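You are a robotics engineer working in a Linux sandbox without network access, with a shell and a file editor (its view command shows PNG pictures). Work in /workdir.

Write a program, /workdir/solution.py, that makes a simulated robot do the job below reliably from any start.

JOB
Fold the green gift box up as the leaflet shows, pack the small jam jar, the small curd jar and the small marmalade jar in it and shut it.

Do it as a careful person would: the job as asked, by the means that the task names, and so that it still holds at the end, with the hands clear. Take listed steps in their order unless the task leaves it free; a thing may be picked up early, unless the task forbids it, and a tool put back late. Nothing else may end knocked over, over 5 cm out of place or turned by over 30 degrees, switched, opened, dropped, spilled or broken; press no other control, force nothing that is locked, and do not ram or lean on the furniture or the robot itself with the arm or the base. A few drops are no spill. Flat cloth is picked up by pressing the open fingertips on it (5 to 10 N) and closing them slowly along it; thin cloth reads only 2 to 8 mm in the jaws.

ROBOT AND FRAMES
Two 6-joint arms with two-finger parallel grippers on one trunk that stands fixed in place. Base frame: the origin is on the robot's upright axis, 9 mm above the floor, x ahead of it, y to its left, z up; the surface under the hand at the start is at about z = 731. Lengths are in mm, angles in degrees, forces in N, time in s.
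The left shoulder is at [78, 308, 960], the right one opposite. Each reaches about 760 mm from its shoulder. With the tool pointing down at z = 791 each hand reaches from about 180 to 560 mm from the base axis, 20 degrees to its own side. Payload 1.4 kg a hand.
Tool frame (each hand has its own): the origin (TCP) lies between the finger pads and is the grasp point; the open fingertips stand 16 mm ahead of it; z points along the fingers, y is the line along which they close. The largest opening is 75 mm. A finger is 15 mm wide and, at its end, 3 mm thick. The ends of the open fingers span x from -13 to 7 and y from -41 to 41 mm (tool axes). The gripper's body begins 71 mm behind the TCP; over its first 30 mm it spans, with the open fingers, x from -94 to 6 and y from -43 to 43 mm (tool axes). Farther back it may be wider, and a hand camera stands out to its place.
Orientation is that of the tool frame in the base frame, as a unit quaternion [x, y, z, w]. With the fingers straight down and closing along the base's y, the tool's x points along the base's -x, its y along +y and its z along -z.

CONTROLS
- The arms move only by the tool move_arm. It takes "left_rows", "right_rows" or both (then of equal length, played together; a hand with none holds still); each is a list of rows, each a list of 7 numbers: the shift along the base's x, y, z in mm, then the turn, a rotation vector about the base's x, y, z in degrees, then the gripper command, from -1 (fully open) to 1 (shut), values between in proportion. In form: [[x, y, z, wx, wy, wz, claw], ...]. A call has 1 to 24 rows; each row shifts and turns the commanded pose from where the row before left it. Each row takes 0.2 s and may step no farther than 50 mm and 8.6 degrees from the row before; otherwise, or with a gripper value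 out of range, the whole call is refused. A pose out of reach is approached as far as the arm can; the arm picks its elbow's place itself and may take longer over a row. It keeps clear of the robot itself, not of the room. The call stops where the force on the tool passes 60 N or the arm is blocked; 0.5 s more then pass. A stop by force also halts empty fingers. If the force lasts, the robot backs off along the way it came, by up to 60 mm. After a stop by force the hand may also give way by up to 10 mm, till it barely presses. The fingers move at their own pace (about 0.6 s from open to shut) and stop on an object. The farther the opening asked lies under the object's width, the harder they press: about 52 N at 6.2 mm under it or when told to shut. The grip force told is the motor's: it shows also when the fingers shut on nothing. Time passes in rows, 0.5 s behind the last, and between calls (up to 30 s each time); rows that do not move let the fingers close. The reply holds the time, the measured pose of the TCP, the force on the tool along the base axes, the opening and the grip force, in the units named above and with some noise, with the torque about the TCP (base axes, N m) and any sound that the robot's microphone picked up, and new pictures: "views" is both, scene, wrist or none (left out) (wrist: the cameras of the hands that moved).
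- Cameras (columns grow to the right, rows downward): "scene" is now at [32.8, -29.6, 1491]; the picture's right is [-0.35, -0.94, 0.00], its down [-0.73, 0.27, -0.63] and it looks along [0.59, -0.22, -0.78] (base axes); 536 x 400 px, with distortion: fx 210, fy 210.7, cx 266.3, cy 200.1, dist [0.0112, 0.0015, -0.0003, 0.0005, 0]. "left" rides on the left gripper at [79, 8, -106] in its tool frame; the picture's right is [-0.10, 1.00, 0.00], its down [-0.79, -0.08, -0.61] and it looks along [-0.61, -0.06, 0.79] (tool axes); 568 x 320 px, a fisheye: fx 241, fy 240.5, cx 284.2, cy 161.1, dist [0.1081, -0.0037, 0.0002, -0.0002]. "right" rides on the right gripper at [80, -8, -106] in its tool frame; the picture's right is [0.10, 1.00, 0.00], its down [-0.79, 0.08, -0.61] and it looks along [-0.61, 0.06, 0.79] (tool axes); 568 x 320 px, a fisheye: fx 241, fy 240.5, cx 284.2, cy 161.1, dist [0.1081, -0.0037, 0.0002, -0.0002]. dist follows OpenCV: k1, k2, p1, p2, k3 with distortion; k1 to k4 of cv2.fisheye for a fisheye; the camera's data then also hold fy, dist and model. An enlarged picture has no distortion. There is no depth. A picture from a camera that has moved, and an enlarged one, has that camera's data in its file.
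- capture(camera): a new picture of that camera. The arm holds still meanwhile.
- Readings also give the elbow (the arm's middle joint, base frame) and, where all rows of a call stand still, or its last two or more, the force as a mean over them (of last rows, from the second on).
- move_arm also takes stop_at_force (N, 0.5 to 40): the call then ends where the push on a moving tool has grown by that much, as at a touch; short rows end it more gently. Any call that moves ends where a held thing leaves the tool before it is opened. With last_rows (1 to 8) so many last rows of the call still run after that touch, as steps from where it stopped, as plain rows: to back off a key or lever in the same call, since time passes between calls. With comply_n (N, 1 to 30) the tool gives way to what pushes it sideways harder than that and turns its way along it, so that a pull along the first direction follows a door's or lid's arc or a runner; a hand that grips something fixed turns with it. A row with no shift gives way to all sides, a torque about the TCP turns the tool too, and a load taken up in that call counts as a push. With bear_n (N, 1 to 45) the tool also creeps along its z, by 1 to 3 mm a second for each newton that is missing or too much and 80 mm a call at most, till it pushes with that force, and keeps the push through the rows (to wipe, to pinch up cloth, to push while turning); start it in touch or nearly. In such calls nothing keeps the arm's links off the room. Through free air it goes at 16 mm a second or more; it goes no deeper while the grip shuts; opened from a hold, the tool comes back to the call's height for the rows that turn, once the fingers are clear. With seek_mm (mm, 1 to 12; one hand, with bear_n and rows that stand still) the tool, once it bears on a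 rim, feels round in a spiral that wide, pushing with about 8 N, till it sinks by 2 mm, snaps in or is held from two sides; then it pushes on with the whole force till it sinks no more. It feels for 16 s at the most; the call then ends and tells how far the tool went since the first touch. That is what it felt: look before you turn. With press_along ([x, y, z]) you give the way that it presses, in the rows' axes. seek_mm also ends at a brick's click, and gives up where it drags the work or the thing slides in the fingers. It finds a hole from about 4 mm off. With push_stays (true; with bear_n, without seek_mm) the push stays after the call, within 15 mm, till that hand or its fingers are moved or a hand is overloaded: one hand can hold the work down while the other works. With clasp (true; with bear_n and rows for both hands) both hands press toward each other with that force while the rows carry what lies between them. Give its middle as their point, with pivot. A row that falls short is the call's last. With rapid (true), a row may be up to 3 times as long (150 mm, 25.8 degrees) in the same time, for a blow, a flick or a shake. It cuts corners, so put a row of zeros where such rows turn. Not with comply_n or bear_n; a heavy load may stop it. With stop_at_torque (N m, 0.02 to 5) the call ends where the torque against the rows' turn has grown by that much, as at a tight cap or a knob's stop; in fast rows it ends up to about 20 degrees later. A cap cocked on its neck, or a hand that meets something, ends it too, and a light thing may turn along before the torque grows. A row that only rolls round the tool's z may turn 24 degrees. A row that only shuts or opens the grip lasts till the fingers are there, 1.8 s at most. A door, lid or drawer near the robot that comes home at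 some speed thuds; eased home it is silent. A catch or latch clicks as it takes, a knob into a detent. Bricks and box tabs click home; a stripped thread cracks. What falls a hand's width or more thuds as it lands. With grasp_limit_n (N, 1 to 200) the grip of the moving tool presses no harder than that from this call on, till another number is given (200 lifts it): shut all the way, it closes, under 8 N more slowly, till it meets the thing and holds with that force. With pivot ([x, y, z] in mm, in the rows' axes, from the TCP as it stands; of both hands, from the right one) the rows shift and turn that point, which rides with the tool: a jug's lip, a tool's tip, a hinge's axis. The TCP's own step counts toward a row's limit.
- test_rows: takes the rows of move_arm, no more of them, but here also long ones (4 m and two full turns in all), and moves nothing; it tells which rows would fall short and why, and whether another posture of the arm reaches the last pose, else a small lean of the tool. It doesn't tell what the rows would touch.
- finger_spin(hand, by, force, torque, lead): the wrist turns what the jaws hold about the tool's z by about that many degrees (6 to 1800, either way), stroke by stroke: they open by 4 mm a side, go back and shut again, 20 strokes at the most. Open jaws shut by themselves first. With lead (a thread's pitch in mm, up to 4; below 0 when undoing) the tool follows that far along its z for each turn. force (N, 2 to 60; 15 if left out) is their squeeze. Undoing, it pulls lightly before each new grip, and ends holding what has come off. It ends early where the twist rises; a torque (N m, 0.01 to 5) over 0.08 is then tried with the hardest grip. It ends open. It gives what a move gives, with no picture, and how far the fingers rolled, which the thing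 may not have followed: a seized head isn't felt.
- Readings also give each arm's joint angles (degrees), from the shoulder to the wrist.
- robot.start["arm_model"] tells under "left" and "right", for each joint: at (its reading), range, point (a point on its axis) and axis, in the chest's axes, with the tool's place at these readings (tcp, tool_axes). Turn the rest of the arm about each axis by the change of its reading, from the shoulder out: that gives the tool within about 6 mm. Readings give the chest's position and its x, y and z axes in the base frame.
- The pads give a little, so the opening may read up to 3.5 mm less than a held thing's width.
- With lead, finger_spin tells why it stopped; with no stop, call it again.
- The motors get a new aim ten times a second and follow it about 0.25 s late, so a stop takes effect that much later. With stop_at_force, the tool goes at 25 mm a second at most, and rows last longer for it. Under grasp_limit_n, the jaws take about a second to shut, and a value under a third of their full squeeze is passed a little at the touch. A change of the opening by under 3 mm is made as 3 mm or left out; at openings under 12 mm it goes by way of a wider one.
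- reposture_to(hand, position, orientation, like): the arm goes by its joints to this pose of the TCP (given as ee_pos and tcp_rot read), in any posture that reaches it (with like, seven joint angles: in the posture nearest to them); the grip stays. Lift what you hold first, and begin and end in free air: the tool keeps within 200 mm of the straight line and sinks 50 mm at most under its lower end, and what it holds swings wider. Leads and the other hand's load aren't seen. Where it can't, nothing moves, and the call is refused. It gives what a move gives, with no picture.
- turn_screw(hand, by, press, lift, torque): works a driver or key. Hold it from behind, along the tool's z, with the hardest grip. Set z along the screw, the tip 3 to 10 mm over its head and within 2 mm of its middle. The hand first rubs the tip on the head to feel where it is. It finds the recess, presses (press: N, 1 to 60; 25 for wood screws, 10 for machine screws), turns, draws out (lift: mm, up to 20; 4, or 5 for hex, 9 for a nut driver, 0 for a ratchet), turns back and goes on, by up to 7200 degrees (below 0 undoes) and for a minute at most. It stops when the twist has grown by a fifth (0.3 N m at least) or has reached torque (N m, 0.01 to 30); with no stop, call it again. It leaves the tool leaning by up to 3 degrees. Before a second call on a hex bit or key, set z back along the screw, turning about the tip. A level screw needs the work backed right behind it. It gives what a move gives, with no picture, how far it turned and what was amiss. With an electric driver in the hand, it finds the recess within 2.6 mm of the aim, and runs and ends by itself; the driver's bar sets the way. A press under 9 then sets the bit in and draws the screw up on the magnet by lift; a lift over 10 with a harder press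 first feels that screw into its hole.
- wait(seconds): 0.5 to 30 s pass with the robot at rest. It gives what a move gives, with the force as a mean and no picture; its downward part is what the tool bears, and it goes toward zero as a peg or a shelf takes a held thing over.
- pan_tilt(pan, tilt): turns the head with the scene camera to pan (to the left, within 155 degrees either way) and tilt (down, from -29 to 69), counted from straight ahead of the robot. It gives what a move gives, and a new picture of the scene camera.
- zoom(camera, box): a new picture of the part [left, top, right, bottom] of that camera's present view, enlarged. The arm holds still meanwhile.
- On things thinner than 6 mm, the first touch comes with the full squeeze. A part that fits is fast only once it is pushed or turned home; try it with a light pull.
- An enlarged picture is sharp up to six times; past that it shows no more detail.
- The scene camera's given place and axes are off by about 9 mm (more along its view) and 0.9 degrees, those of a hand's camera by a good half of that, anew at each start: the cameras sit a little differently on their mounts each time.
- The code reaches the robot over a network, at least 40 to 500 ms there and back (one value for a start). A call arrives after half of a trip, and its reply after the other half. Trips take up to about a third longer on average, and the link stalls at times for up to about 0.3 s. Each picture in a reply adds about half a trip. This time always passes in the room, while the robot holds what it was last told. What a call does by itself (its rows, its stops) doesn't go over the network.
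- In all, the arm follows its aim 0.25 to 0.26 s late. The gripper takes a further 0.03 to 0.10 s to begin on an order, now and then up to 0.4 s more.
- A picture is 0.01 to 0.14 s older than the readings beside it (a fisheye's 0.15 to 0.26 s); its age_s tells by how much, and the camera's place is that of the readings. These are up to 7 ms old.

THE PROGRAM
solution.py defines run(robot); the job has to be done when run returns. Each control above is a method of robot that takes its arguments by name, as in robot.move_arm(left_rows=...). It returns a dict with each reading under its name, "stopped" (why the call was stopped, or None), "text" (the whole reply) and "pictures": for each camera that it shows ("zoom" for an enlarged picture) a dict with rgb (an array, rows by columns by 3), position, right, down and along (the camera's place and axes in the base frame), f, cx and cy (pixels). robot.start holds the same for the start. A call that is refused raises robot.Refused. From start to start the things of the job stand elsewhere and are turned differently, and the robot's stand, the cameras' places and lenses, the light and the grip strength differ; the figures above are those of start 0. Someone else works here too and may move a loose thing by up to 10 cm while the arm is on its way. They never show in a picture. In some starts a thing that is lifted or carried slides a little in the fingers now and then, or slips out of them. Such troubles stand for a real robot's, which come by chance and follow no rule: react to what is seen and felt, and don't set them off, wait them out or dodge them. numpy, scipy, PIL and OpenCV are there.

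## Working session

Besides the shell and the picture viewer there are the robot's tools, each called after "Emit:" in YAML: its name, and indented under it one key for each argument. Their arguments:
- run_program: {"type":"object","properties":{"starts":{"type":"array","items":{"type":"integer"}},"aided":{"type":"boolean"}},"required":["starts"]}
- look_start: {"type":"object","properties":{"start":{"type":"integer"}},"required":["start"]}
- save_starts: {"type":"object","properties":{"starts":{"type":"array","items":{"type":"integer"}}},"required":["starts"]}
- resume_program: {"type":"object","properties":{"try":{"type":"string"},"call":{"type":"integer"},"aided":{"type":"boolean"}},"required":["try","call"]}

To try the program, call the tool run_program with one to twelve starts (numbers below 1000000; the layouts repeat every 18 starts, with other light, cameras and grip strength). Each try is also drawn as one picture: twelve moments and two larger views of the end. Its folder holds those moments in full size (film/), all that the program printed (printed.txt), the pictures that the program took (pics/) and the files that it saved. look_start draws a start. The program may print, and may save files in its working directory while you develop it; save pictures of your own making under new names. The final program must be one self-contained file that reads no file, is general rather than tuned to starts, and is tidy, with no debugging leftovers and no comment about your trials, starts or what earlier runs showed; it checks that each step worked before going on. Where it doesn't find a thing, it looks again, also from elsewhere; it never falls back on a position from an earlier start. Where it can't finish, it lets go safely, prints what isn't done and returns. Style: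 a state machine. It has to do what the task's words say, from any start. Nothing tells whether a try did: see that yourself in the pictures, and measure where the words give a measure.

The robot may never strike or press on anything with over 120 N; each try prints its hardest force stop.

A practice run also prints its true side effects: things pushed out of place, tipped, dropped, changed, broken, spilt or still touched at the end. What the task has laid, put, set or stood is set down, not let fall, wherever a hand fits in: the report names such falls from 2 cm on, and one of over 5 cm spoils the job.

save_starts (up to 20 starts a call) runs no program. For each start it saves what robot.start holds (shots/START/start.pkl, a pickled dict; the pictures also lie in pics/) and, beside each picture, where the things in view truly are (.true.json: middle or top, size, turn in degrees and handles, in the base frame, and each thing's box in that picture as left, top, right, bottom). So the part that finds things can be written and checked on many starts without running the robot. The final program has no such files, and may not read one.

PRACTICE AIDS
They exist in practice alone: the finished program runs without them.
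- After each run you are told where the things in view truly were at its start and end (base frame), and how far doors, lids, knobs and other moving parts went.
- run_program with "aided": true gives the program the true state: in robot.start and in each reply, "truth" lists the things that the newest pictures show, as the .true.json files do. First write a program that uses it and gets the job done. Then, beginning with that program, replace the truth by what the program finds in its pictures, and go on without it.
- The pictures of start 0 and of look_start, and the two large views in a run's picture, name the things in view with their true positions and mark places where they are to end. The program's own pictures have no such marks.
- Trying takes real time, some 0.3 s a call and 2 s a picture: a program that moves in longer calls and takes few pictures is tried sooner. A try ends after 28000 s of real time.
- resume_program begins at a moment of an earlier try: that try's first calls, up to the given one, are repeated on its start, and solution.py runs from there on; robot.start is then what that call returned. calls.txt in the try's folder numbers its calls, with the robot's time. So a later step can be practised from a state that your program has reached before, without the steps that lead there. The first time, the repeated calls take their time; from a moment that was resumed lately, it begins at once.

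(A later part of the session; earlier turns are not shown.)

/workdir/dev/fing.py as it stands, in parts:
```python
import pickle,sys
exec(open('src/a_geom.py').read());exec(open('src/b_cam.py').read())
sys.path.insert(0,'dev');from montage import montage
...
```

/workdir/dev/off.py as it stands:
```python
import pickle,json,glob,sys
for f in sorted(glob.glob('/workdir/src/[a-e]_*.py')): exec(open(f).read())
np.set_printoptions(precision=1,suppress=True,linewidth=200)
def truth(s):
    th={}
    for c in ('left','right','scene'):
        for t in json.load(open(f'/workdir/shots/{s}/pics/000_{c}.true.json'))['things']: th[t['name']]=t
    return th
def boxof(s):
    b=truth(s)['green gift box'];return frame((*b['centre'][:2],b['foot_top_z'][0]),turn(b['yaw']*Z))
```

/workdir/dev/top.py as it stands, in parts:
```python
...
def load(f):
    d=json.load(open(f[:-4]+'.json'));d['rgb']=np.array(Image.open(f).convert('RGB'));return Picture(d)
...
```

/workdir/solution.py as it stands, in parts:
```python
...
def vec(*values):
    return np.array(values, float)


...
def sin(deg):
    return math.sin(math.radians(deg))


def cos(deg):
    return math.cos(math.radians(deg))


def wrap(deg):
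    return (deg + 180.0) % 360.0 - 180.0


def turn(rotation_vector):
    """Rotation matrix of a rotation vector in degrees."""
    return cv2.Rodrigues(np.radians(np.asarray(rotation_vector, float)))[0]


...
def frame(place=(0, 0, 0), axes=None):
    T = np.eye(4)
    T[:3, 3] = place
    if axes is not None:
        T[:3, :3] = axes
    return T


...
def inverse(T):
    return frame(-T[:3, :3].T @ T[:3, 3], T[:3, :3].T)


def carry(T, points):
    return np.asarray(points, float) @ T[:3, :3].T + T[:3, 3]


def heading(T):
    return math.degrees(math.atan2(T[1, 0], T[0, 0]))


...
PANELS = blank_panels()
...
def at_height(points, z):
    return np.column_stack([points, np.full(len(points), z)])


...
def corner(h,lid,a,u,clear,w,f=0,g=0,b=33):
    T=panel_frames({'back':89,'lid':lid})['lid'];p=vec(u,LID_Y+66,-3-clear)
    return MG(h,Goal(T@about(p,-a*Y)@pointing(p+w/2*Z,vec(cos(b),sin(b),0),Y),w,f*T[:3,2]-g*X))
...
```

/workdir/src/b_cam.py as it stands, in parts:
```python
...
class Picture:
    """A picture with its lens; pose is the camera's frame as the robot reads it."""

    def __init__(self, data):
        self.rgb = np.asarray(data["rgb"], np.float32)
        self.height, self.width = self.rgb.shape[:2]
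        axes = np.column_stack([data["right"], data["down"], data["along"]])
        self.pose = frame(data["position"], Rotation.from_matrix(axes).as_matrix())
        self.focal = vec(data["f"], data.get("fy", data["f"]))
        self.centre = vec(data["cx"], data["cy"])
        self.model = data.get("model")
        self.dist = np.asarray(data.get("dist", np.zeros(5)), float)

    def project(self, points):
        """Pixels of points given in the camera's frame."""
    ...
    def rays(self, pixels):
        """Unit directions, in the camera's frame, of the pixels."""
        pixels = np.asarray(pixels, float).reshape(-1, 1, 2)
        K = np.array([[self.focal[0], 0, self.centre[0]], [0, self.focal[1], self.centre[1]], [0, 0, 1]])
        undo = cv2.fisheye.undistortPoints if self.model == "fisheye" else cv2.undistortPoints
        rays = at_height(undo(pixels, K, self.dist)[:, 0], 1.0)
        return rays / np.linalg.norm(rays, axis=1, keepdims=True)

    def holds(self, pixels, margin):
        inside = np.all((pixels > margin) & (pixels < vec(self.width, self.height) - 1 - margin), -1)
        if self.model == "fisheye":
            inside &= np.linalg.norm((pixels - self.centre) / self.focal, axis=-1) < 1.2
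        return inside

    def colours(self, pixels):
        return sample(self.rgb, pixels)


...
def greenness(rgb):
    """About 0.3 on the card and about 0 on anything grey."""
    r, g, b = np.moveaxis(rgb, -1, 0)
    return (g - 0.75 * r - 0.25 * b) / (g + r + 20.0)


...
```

View /workdir/view/b.png

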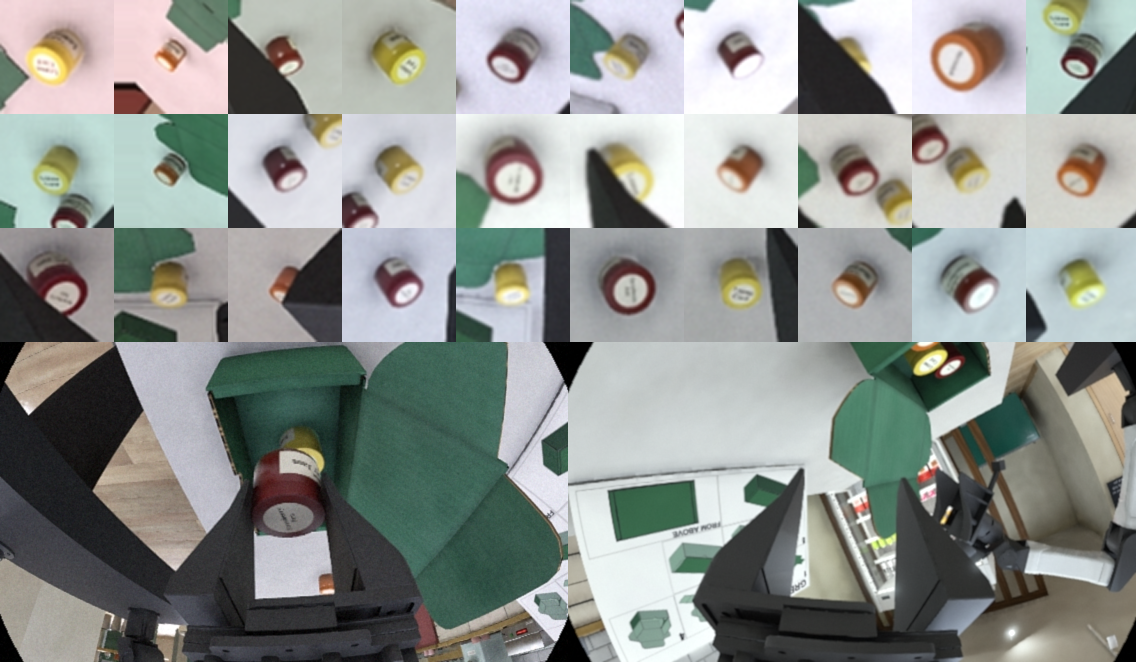

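```bash
cd /workdir && python3 - <<'E'
s=open('src/b_cam.py').read()
s=s.replace('''    def __init__(self, data):
        self.rgb = np.asarray(data["rgb"], np.float32)''','''    def __init__(self, data, gains=1.0):
        self.rgb = (np.asarray(data["rgb"]) * gains).astype(np.float32)''')
open('src/b_cam.py','w').write(s)
E
cat > src/d_table.py <<'E'


# ---------------------------------------------------------------- the table and what is on it

TABLE_GUESS = 738.0  # height of the table top until it has been measured
CELL = 5.0
GRID = np.stack(np.meshgrid(np.arange(50, 1000, CELL), np.arange(-800, 800, CELL), indexing="ij"), -1)
JAR_RADIUS, JAR_HEIGHT = 21.5, 40.0
JAR_HUES = {"jam": (-30, 11), "marmalade": (13, 36), "curd": (41, 68)}


def top_view(picture, camera, height):
    """The colours of GRID at a height, and which of its cells the picture holds."""
    points = carry(inverse(camera), at_height(GRID.reshape(-1, 2), height))
    pixels = picture.project(points).reshape(GRID.shape)
    return picture.colours(pixels), picture.holds(pixels, 1)


def white_balance(picture):
    """The gains that make the table top a light grey."""
    rgb, held = top_view(picture, picture.pose, TABLE_GUESS)
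    rgb = rgb[held & (abs(GRID - (500, 0)) < (200, 450)).all(-1)]
    level = np.percentile(rgb.mean(1), 85)
    rgb = rgb[rgb.max(1) < 250]
    white = np.median(rgb[rgb.min(1) >= np.percentile(rgb.min(1), 90)], 0)
    return 205 / level * white.mean() / white


def draw_blank(place, size, corner):
    """The flat blank on a map of cells whose first lies at corner."""
    drawn = np.zeros(size, np.uint8)
    for *_, outline in PANELS.values():
        cells = (carry(place, at_height(outline, 0))[:, :2] - corner) / CELL
        cv2.fillPoly(drawn, [np.round(cells[:, ::-1] * 8).astype(np.int32)], 1, shift=3)
    return drawn


def grown(mask, cells):
    return cv2.dilate(mask.astype(np.uint8), cv2.getStructuringElement(cv2.MORPH_ELLIPSE, (2 * cells + 1,) * 2))


def find_blank(picture, camera, height):
    """The place of the flat blank, or None."""
    rgb, held = top_view(picture, camera, height)
    votes = (np.where(greenness(rgb) > 0.12, 1, -1 * (rgb.max(-1) > 90)) * held).astype(np.float32)
    votes, best, place = np.pad(votes, 62), 0.4, None
    for angle in range(-180, 180, 3):
        shape = draw_blank(frame(axes=turn(angle * Z)), (125, 125), -62 * CELL)
        pattern = (2.0 * shape - grown(shape, 4)).astype(np.float32)
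        _, score, _, (column, row) = cv2.minMaxLoc(cv2.matchTemplate(votes, pattern, cv2.TM_CCORR) / shape.sum())
        if score > best:
            best, place = score, frame((*GRID[row, column], height), turn(angle * Z))
    return place


class Table:
    """The table's near edge, its ends and the leaflet that stands on it.

    Its frame has x pointing across the table from the near edge, and y along that edge.
    """

    def __init__(self, picture, camera, blank):
        rgb, held = top_view(picture, camera, blank[2, 3])
        shown = held & (grown(draw_blank(blank, GRID.shape[:2], GRID[0, 0]), 3) == 0)
        rgb, cells = cv2.blur(rgb, (3, 3))[shown], at_height(GRID[shown], 0)
        votes = np.where((rgb.min(1) > 115) & (np.ptp(rgb, axis=1) < 0.1 * rgb.max(1)), 1, -1)
        marks = np.arange(-1000, 1000, CELL)

        def near_edge(angle):
            counts = np.histogram(cells @ vec(cos(angle), sin(angle), 0), marks, weights=votes)[0]
            rise = np.convolve(counts, [1] * 5 + [-1] * 5, "same")
            return rise.max(), marks[rise.argmax()], angle

        _, distance, angle = max(map(near_edge, range(-50, 51)))
        self.frame = frame(axes=turn(angle * Z)) @ frame(distance * X)
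        depth, along, _ = carry(inverse(self.frame), cells).T
        band = (depth > 15) & (depth < 300)
        total = np.cumsum(np.histogram(along[band], marks, weights=votes[band])[0] - 1)
        last = np.argmax(total - np.minimum.accumulate(total))
        self.ends = marks[np.argmin(total[:last]) + 1], marks[last]
        drawn = (greenness(rgb) > 0.15) & (depth > 250) & (along > self.ends[0] + 100) & (along < self.ends[1] - 100)
        self.leaflet = None
        if drawn.sum() > 50:
            foot = np.percentile(depth[drawn], 2)
            right, left = np.percentile(along[drawn & (depth < foot + 110)], (1, 99))
            self.leaflet = foot - 50, right - 45, left + 65

    def margin(self, points):
        """How far points of the base frame lie inside the table's edges."""
        depth, along, _ = carry(inverse(self.frame), points).T
        return np.minimum(depth, np.minimum(along - self.ends[0], self.ends[1] - along))

    def leaflet_gap(self, points):
        depth, along, _ = carry(inverse(self.frame), points).T
        foot, right, left = self.leaflet or (1e4, 0, 0)
        return np.maximum(foot - depth, np.maximum(right - along, along - left))


def jar_outline(picture, camera, middle):
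    angles = np.linspace(0, 2 * np.pi, 24, endpoint=False)
    ring = JAR_RADIUS * np.column_stack([np.cos(angles), np.sin(angles)])
    rims = np.concatenate([at_height(ring, z) for z in (-JAR_HEIGHT / 2, JAR_HEIGHT / 2)])
    return cv2.convexHull(picture.project(carry(inverse(camera), middle + rims)).astype(np.float32))


def find_jar(picture, camera, height, name):
    """How well the likeliest patch of a jar's colour fits it (0 to 1), and the jar's middle."""
    hue, saturation, value = cv2.split(cv2.cvtColor(cv2.blur(picture.rgb, (3, 3)), cv2.COLOR_RGB2HSV))
    low, high = JAR_HUES[name]
    mask = (wrap(hue) > low) & (wrap(hue) < high) & (saturation > 0.42) & (saturation * value > 22)
    mask = cv2.morphologyEx(mask.astype(np.uint8), cv2.MORPH_OPEN, np.ones((3, 3)))
    count, labels, stats, _ = cv2.connectedComponentsWithStats(grown(mask, 2))

    def middle_of(outline):
        moments = cv2.moments(outline)
        ray = camera[:3, :3] @ picture.rays(vec(moments["m10"], moments["m01"]) / moments["m00"])[0]
        return camera[:3, 3] + ray * (height + JAR_HEIGHT / 2 - camera[2, 3]) / min(ray[2], -0.2)

    best = 0.0, None
    for label in np.argsort(-stats[1:, cv2.CC_STAT_AREA])[:12] + 1:
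        seen = cv2.convexHull(np.argwhere((labels == label) & (mask > 0))[:, ::-1].astype(np.float32))
        middle = middle_of(seen)
        middle += middle - middle_of(jar_outline(picture, camera, middle))
        expected = jar_outline(picture, camera, middle)
        common, _ = cv2.intersectConvexConvex(seen, expected)
        fit = common / (cv2.contourArea(seen) + cv2.contourArea(expected) - common)
        if fit > best[0]:
            best = fit, middle
    return best
E
cat > dev/t_find.py <<'E'
exec(open('/workdir/dev/off.py').read())
import time
tiles=[];J=[]
for s in range(36):
    S=pickle.load(open(f'/workdir/shots/{s}/start.pkl','rb'));B=boxof(s);out=[]
    for c in ('scene','left','right'):
        g=white_balance(Picture(S['pictures'][c]));p=Picture(S['pictures'][c],g)
        rgb,held=top_view(p,p.pose,B[2,3]);m=draw_blank(B,GRID.shape[:2],GRID[0,0]);gr=greenness(rgb)
        inn=(grown(1-m,5)==0)&held&(gr>.06)
        out.append(f"{c[0]} {np.percentile(gr[inn],20) if inn.sum()>50 else 0:.2f}")
        if c=='scene':
            t0=time.time();F=find_blank(p,p.pose,TABLE_GUESS)
            out.append('none' if F is None else f'{(F-B)[:2,3]} {wrap(heading(F)-heading(B)):.0f}')
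            T=Table(p,p.pose,B if F is None else F);out.append(f'tab {np.linalg.norm(T.frame[:3,3]):.0f} {heading(T.frame):.0f} {T.ends[0]:.0f} {T.ends[1]:.0f} lf {np.round(T.leaflet or 0)}')
            im=np.ascontiguousarray(np.clip(rgb,0,255).astype(np.uint8))
            def line(pts,col): cv2.polylines(im,[np.round((carry(T.frame,at_height(pts,0))[:,:2]-GRID[0,0])/CELL)[:,::-1].astype(np.int32)],False,col)
            line([(400,T.ends[0]),(0,T.ends[0]),(0,T.ends[1]),(400,T.ends[1])],(255,0,0))
            if T.leaflet: f,a,b=T.leaflet;line([(f+99,a),(f,a),(f,b),(f+99,b)],(0,0,255))
            tiles.append(im[::-1,::-1,::-1])
        else:
            for t in json.load(open(f'/workdir/shots/{s}/pics/000_{c}.true.json'))['things']:
                if 'jar' in t['name'] and 'box' in t:
                    f,m=find_jar(p,p.pose,B[2,3],t['name'].split()[1]);l,tp,r,b=t['box']
                    e=99 if m is None else np.linalg.norm(p.project(carry(inverse(p.pose),[m]))[0]-((l+r)/2,(tp+b)/2))
                    J.append((s,c,t['name'][6:9],r-l,round(f,2),round(e)))
    print(s,*out)
cv2.imwrite('/workdir/view/a.png',np.concatenate([np.concatenate(tiles[i:i+4],1) for i in range(16,36,4)],0))
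big=[j for j in J if j[3]>=24];print(len(big),np.percentile([j[4] for j in big],(10,25,50,75)),[j for j in big if j[4]<.5 or j[5]>5])
E
python3 dev/t_find.py; python3 -c "
import cv2;print(cv2.imread('/workdir/runs/002_start7/pics/007_zoom.png').shape,cv2.imread('/workdir/runs/078_start10/pics/415_zoom.png').shape)"; grep -n "zoom(" runs/002_start7/solution.py
```

```text
0 s 0.16 [-1. -4.] 3 tab 290 -6 -745 535 lf [ 437. -317.   96.] l 0.14 r 0.16
1 s 0.18 [-13.  -1.] 1 tab 305 -7 -570 515 lf [ 428. -389.    6.] l 0.17 r 0.19
2 s 0.17 [29. -3.] 0 tab 295 -14 -560 580 lf [ 490. -149.  267.] l 0.18 r 0.19
3 s 0.15 [-32.  -1.] 2 tab 305 -8 -660 780 lf [ 435. -108.  262.] l 0.17 r 0.19
4 s 0.16 [0. 5.] -2 tab 275 -4 -560 595 lf [461. -59. 133.] l 0.17 r 0.18
5 s 0.20 [-5. -8.] 0 tab 220 1 -335 665 lf [533. 121. 251.] l 0.19 r 0.20
6 s 0.17 [0. 2.] 1 tab 265 -10 -535 525 lf [ 469. -258.  159.] l 0.14 r 0.15
7 s 0.18 [12. 10.] 0 tab 355 15 -635 600 lf [ 462. -294.  125.] l 0.16 r 0.17
8 s 0.16 [19.  4.] 0 tab 275 -14 -455 645 lf [460. -85. 319.] l 0.17 r 0.15
9 s 0.18 [  9. -10.] -1 tab 300 -10 -535 730 lf [ 478. -222.  164.] l 0.20 r 0.18
10 s 0.14 [ 2. -3.] 0 tab 245 -3 -560 680 lf [525. -26. 160.] l 0.16 r 0.17
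11 s 0.15 [-10.  25.] 1 tab 185 12 -370 595 lf [450.  64. 391.] l 0.17 r 0.16
12 s 0.14 [17.  6.] 0 tab 295 0 -595 740 lf [510. -80. 335.] l 0.15 r 0.15
13 s 0.13 [-3.  3.] 0 tab 115 -32 265 840 lf 0 l 0.15 r 0.14
14 s 0.20 [1. 5.] 2 tab 315 13 -580 530 lf [469. -71. 338.] l 0.18 r 0.20
15 s 0.15 [ 13. -10.] -1 tab 230 5 -570 530 lf [ 442. -219.  201.] l 0.15 r 0.15
16 s 0.12 [-3.  3.] 0 tab 190 1 -725 520 lf [ 453. -183.  167.] l 0.12 r 0.13
17 s 0.17 [-13.  13.] 1 tab 200 -12 -540 700 lf [ 455. -106.  311.] l 0.16 r 0.16
18 s 0.17 [-16.  12.] 3 tab 275 -6 -670 545 lf [ 432. -286.   93.] l 0.20 r 0.18
19 s 0.16 [-3. -6.] 1 tab 305 -7 -615 520 lf [ 486. -182.    2.] l 0.14 r 0.15
20 s 0.17 [ -6. -13.] 0 tab 270 -13 -620 550 lf [ 472. -178.  238.] l 0.17 r 0.17
21 s 0.13 [-27. -16.] 2 tab 320 -7 -740 875 lf [452. -83. 244.] l 0.15 r 0.15
22 s 0.18 [10.  0.] -2 tab 285 -3 -625 555 lf [ 470. -223.  115.] l 0.16 r 0.17
23 s 0.17 [-5. -8.] 0 tab 215 2 -385 785 lf [520.  79. 230.] l 0.19 r 0.18
24 s 0.15 [40.  7.] 1 tab 290 -10 -705 555 lf [ 496. -251.  174.] l 0.15 r 0.14
25 s 0.18 [7. 0.] 0 tab 355 13 -810 615 lf [ 475. -288.  133.] l 0.17 r 0.17
26 s 0.20 [ 9. -6.] 0 tab 265 -13 -620 625 lf [ 470. -101.  294.] l 0.21 r 0.17
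27 s 0.11 none tab 275 -11 -540 635 lf 0 l 0.12 r 0.12
28 s 0.18 [-3.  2.] 0 tab 245 -3 -490 685 lf [513.  -2. 174.] l 0.18 r 0.17
29 s 0.12 [-5. 10.] 1 tab 190 12 -385 555 lf [451.  40. 369.] l 0.12 r 0.13
30 s 0.16 [27.  1.] 0 tab 295 -2 -580 705 lf [534. -63. 348.] l 0.16 r 0.17
31 s 0.17 [ 2. -2.] 0 tab 120 -32 260 830 lf 0 l 0.18 r 0.15
32 s 0.16 [-9. -5.] -1 tab 305 12 -605 565 lf [460. -71. 337.] l 0.16 r 0.16
33 s 0.13 [ 3. 10.] -1 tab 230 5 -535 575 lf [ 428. -175.  220.] l 0.15 r 0.15
34 s 0.17 [ 12. -17.] 0 tab 205 1 -660 565 lf [ 463. -187.  141.] l 0.17 r 0.17
35 s 0.14 [7. 3.] -2 tab 220 -12 -365 705 lf [501. 119. 306.] l 0.15 r 0.16
138 [0.1 0.2 0.4 0.5] [(0, 'left', 'cur', 34, 0.37, 1), (0, 'right', 'jam', 24, 0.39, 124), (1, 'left', 'jam', 31, 0.14, 0), (1, 'left', 'cur', 28, 0.19, 2), (1, 'right', 'jam', 28, 0.29, 119), (2, 'left', 'jam', 26, 0.73, 406), (2, 'left', 'cur', 28, 0.45, 4), (2, 'right', 'jam', 28, 0.13, 125), (2, 'right', 'cur', 28, 0.41, 3), (3, 'left', 'jam', 33, 0.29, 297), (3, 'left', 'cur', 31, 0.19, 5), (3, 'right', 'jam', 28, 0.24, 170), (3, 'right', 'cur', 26, 0.23, 1), (4, 'left', 'jam', 36, 0.65, 227), (4, 'right', 'jam', 29, 0.23, 2), (5, 'left', 'jam', 34, 0.66, 288), (5, 'left', 'cur', 25, 0.36, 5), (5, 'left', 'mar', 27, 0.26, 0), (5, 'right', 'jam', 33, 0.24, 0), (6, 'left', 'cur', 34, 0.14, 8), (6, 'right', 'cur', 29, 0.27, 490), (7, 'left', 'jam', 33, 0.13, 1), (8, 'right', 'jam', 28, 0.09, 113), (8, 'right', 'cur', 30, 0.42, 4), (8, 'right', 'mar', 35, 0.18, 8), (9, 'left', 'mar', 28, 0.47, 2), (9, 'right', 'jam', 27, 0.29, 113), (9, 'right', 'cur', 35, 0.0, 12), (9, 'right', 'mar', 38, 0.47, 4), (10, 'right', 'jam', 28, 0.53, 135), (10, 'right', 'cur', 29, 0.18, 1), (10, 'right', 'mar', 25, 0.44, 2), (11, 'left', 'jam', 53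, 0.05, 475), (11, 'left', 'cur', 42, 0.48, 421), (11, 'right', 'cur', 35, 0.08, 5), (11, 'right', 'mar', 36, 0.76, 299), (12, 'left', 'jam', 31, 0.22, 4), (12, 'right', 'jam', 30, 0.44, 129), (12, 'right', 'mar', 24, 0.5, 224), (13, 'right', 'cur', 27, 0.28, 1), (14, 'left', 'jam', 36, 0.2, 2), (14, 'left', 'cur', 48, 0.09, 11), (14, 'left', 'mar', 28, 0.61, 65), (14, 'right', 'jam', 27, 0.13, 1), (14, 'right', 'cur', 28, 0.41, 4), (15, 'left', 'jam', 55, 0.05, 473), (15, 'left', 'mar', 27, 0.48, 87), (16, 'left', 'jam', 50, 0.06, 440), (16, 'left', 'cur', 26, 0.48, 1), (16, 'left', 'mar', 29, 0.43, 1), (16, 'right', 'jam', 29, 0.14, 2), (17, 'left', 'jam', 31, 0.39, 249), (17, 'left', 'cur', 25, 0.46, 4), (17, 'left', 'mar', 29, 0.48, 2), (17, 'right', 'jam', 30, 0.39, 128), (17, 'right', 'cur', 28, 0.49, 4), (18, 'left', 'cur', 34, 0.22, 2), (18, 'right', 'cur', 31, 0.27, 1), (19, 'left', 'jam', 24, 0.52, 394), (19, 'left', 'cur', 24, 0.14, 1), (19, 'right', 'jam', 26, 0.61, 128), (20, 'left', 'jam', 30, 0.56, 457), (20, 'right', 'jam', 28, 0.07, 1), (20, 'right', 'cur', 29, 0.38, 4), (21, 'left', 'jam', 30, 0.8, 312), (21, 'left', 'cur', 29, 0.21, 5), (21, 'left', 'mar', 26, 0.67, 468), (21, 'right', 'jam', 27, 0.09, 2), (21, 'right', 'cur', 26, 0.12, 1), (21, 'right', 'mar', 28, 0.34, 1), (22, 'left', 'jam', 32, 0.73, 238), (22, 'right', 'jam', 28, 0.15, 2), (23, 'left', 'jam', 37, 0.61, 392), (23, 'left', 'mar', 29, 0.24, 1), (23, 'right', 'jam', 32, 0.15, 525), (23, 'right', 'mar', 24, 0.36, 239), (24, 'right', 'cur', 31, 0.28, 2), (25, 'left', 'jam', 36, 0.65, 388), (25, 'right', 'jam', 27, 0.2, 0), (26, 'right', 'jam', 28, 0.13, 0), (27, 'left', 'cur', 29, 0.21, 1), (27, 'right', 'cur', 30, 0.37, 4), (27, 'right', 'mar', 30, 0.41, 3), (28, 'left', 'jam', 27, 0.61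, 391), (28, 'right', 'jam', 29, 0.6, 138), (28, 'right', 'cur', 31, 0.34, 1), (29, 'left', 'jam', 50, 0.0, 99), (29, 'left', 'cur', 41, 0.21, 7), (29, 'left', 'mar', 33, 0.5, 121), (29, 'right', 'jam', 24, 0.03, 577), (29, 'right', 'cur', 35, 0.18, 2), (30, 'left', 'jam', 42, 0.41, 279), (30, 'left', 'cur', 26, 0.4, 4), (30, 'left', 'mar', 26, 0.46, 2), (30, 'right', 'jam', 30, 0.22, 2), (30, 'right', 'mar', 24, 0.67, 218), (31, 'left', 'cur', 33, 0.16, 9), (31, 'left', 'mar', 33, 0.44, 5), (31, 'right', 'jam', 29, 0.0, 99), (31, 'right', 'cur', 32, 0.21, 435), (32, 'left', 'jam', 28, 0.14, 4), (32, 'left', 'cur', 32, 0.18, 9), (32, 'right', 'jam', 28, 0.18, 2), (33, 'left', 'jam', 48, 0.03, 15), (33, 'left', 'cur', 25, 0.0, 99), (33, 'left', 'mar', 26, 0.46, 1), (33, 'right', 'jam', 39, 0.37, 3), (33, 'right', 'cur', 28, 0.45, 2), (34, 'left', 'jam', 36, 0.09, 221), (34, 'left', 'mar', 25, 0.51, 94), (34, 'right', 'jam', 29, 0.17, 1), (34, 'right', 'mar', 27, 0.3, 4), (35, 'right', 'jam', 31, 0.22, 5), (35, 'right', 'mar', 38, 0.74, 425)]
(396, 536, 3) (568, 568, 3)
6:        r=robot.zoom(camera='scene',box=box)
```

View /workdir/view/a.png

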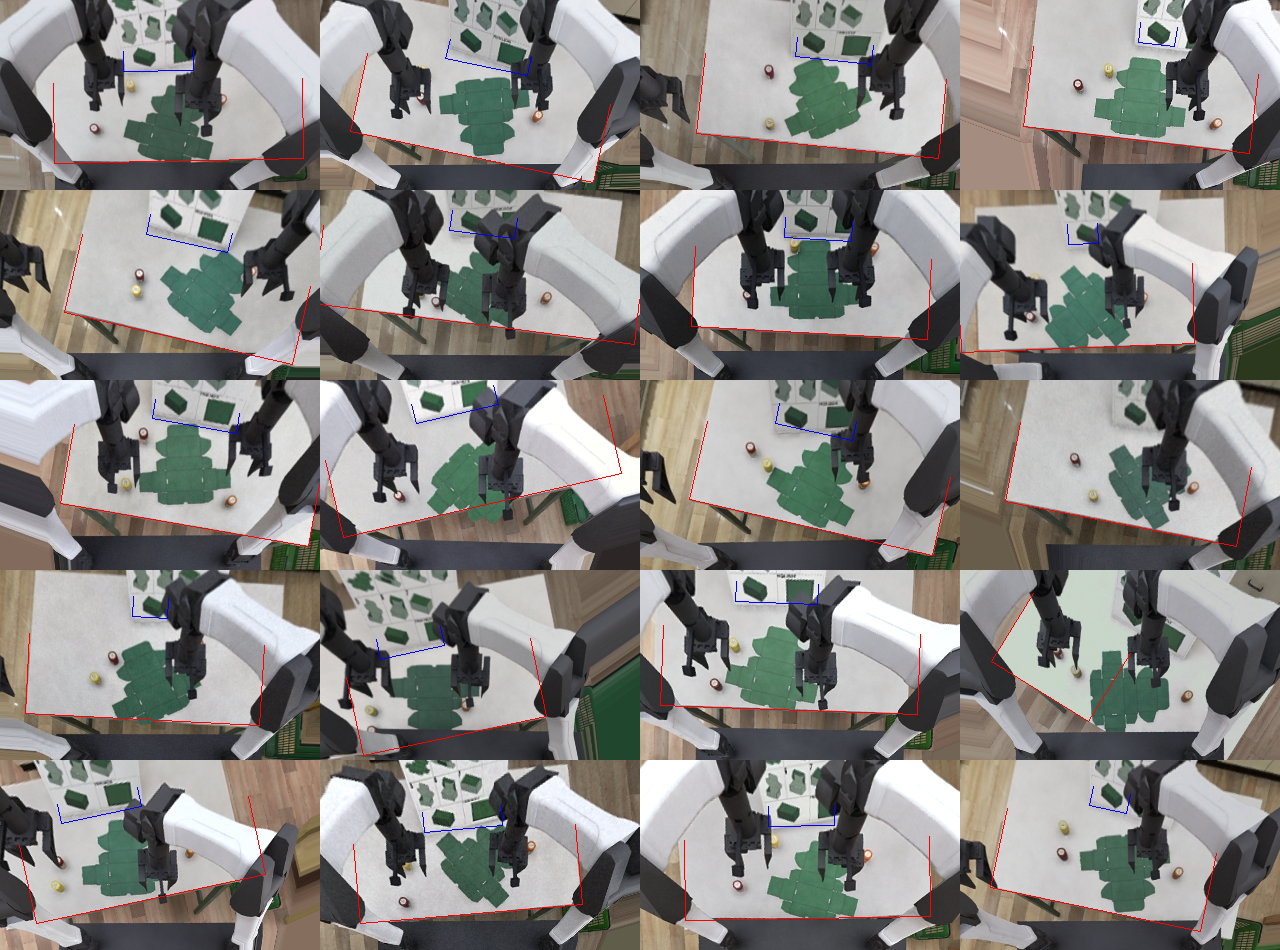

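```bash
cd /workdir && python3 - <<'E'
exec(open('/workdir/dev/off.py').read())
rows={n:[] for n in JAR_HUES};st={n:[] for n in JAR_HUES}
for s in range(36):
    S=pickle.load(open(f'/workdir/shots/{s}/start.pkl','rb'))
    for c in ('left','right'):
        p=Picture(S['pictures'][c],white_balance(Picture(S['pictures'][c])))
        for t in json.load(open(f'/workdir/shots/{s}/pics/000_{c}.true.json'))['things']:
            if 'jar' in t['name'] and 'box' in t:
                l,tp,r,b=t['box'];n=t['name'].split()[1]
                if r-l<27 or tp<5: continue
                im=cv2.getRectSubPix(np.clip(p.rgb,0,255).astype(np.uint8),(44,44),((l+r)/2,(tp+b)/2))
                h,sa,v=cv2.split(cv2.cvtColor(cv2.blur(im.astype(np.float32),(3,3)),cv2.COLOR_RGB2HSV));h=wrap(h)
                m=(h>-50)&(h<85)&(sa>.2)&(sa*v>15)
                if m.sum()>120:
                    st[n].append((s,*np.percentile(h[m],(10,50,90)),*np.percentile(sa[m],(30,80))*100,np.median(v[m])))
                    rows[n].append(cv2.resize(np.concatenate([im,np.dstack([np.clip(sa*m*300,0,255)]*3).astype(np.uint8)]),None,fx=1.8,fy=1.8))
for n in st: a=np.array(st[n])[:,1:];print(n,len(a),a.min(0),np.median(a,0),a.max(0))
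cv2.imwrite('view/a.png',np.concatenate([np.concatenate((r*3)[len(r)-15:len(r)] if len(r)>=15 else (r*3)[:15],1) for r in rows.values()])[...,::-1])
E
```

```text
jam 44 [-16.7 -13.5  -7.5  25.1  34.9  66. ] [-5.5 -2.4  6.4 30.5 50.4 86.2] [  8.4  16.8  54.8  40.2  68.9 136.6]
marmalade 30 [ 9.8 13.9 17.4 28.7 48.1 88.1] [ 20.3  23.8  26.6  35.8  62.  135.6] [ 28.4  30.8  33.6  56.4  76.7 170.1]
curd 40 [ 35.9  38.8  41.6  27.8  41.8 107.4] [ 44.9  48.2  51.7  32.2  52.6 157.1] [ 53.2  57.2  68.2  43.6  65.3 214.1]
```

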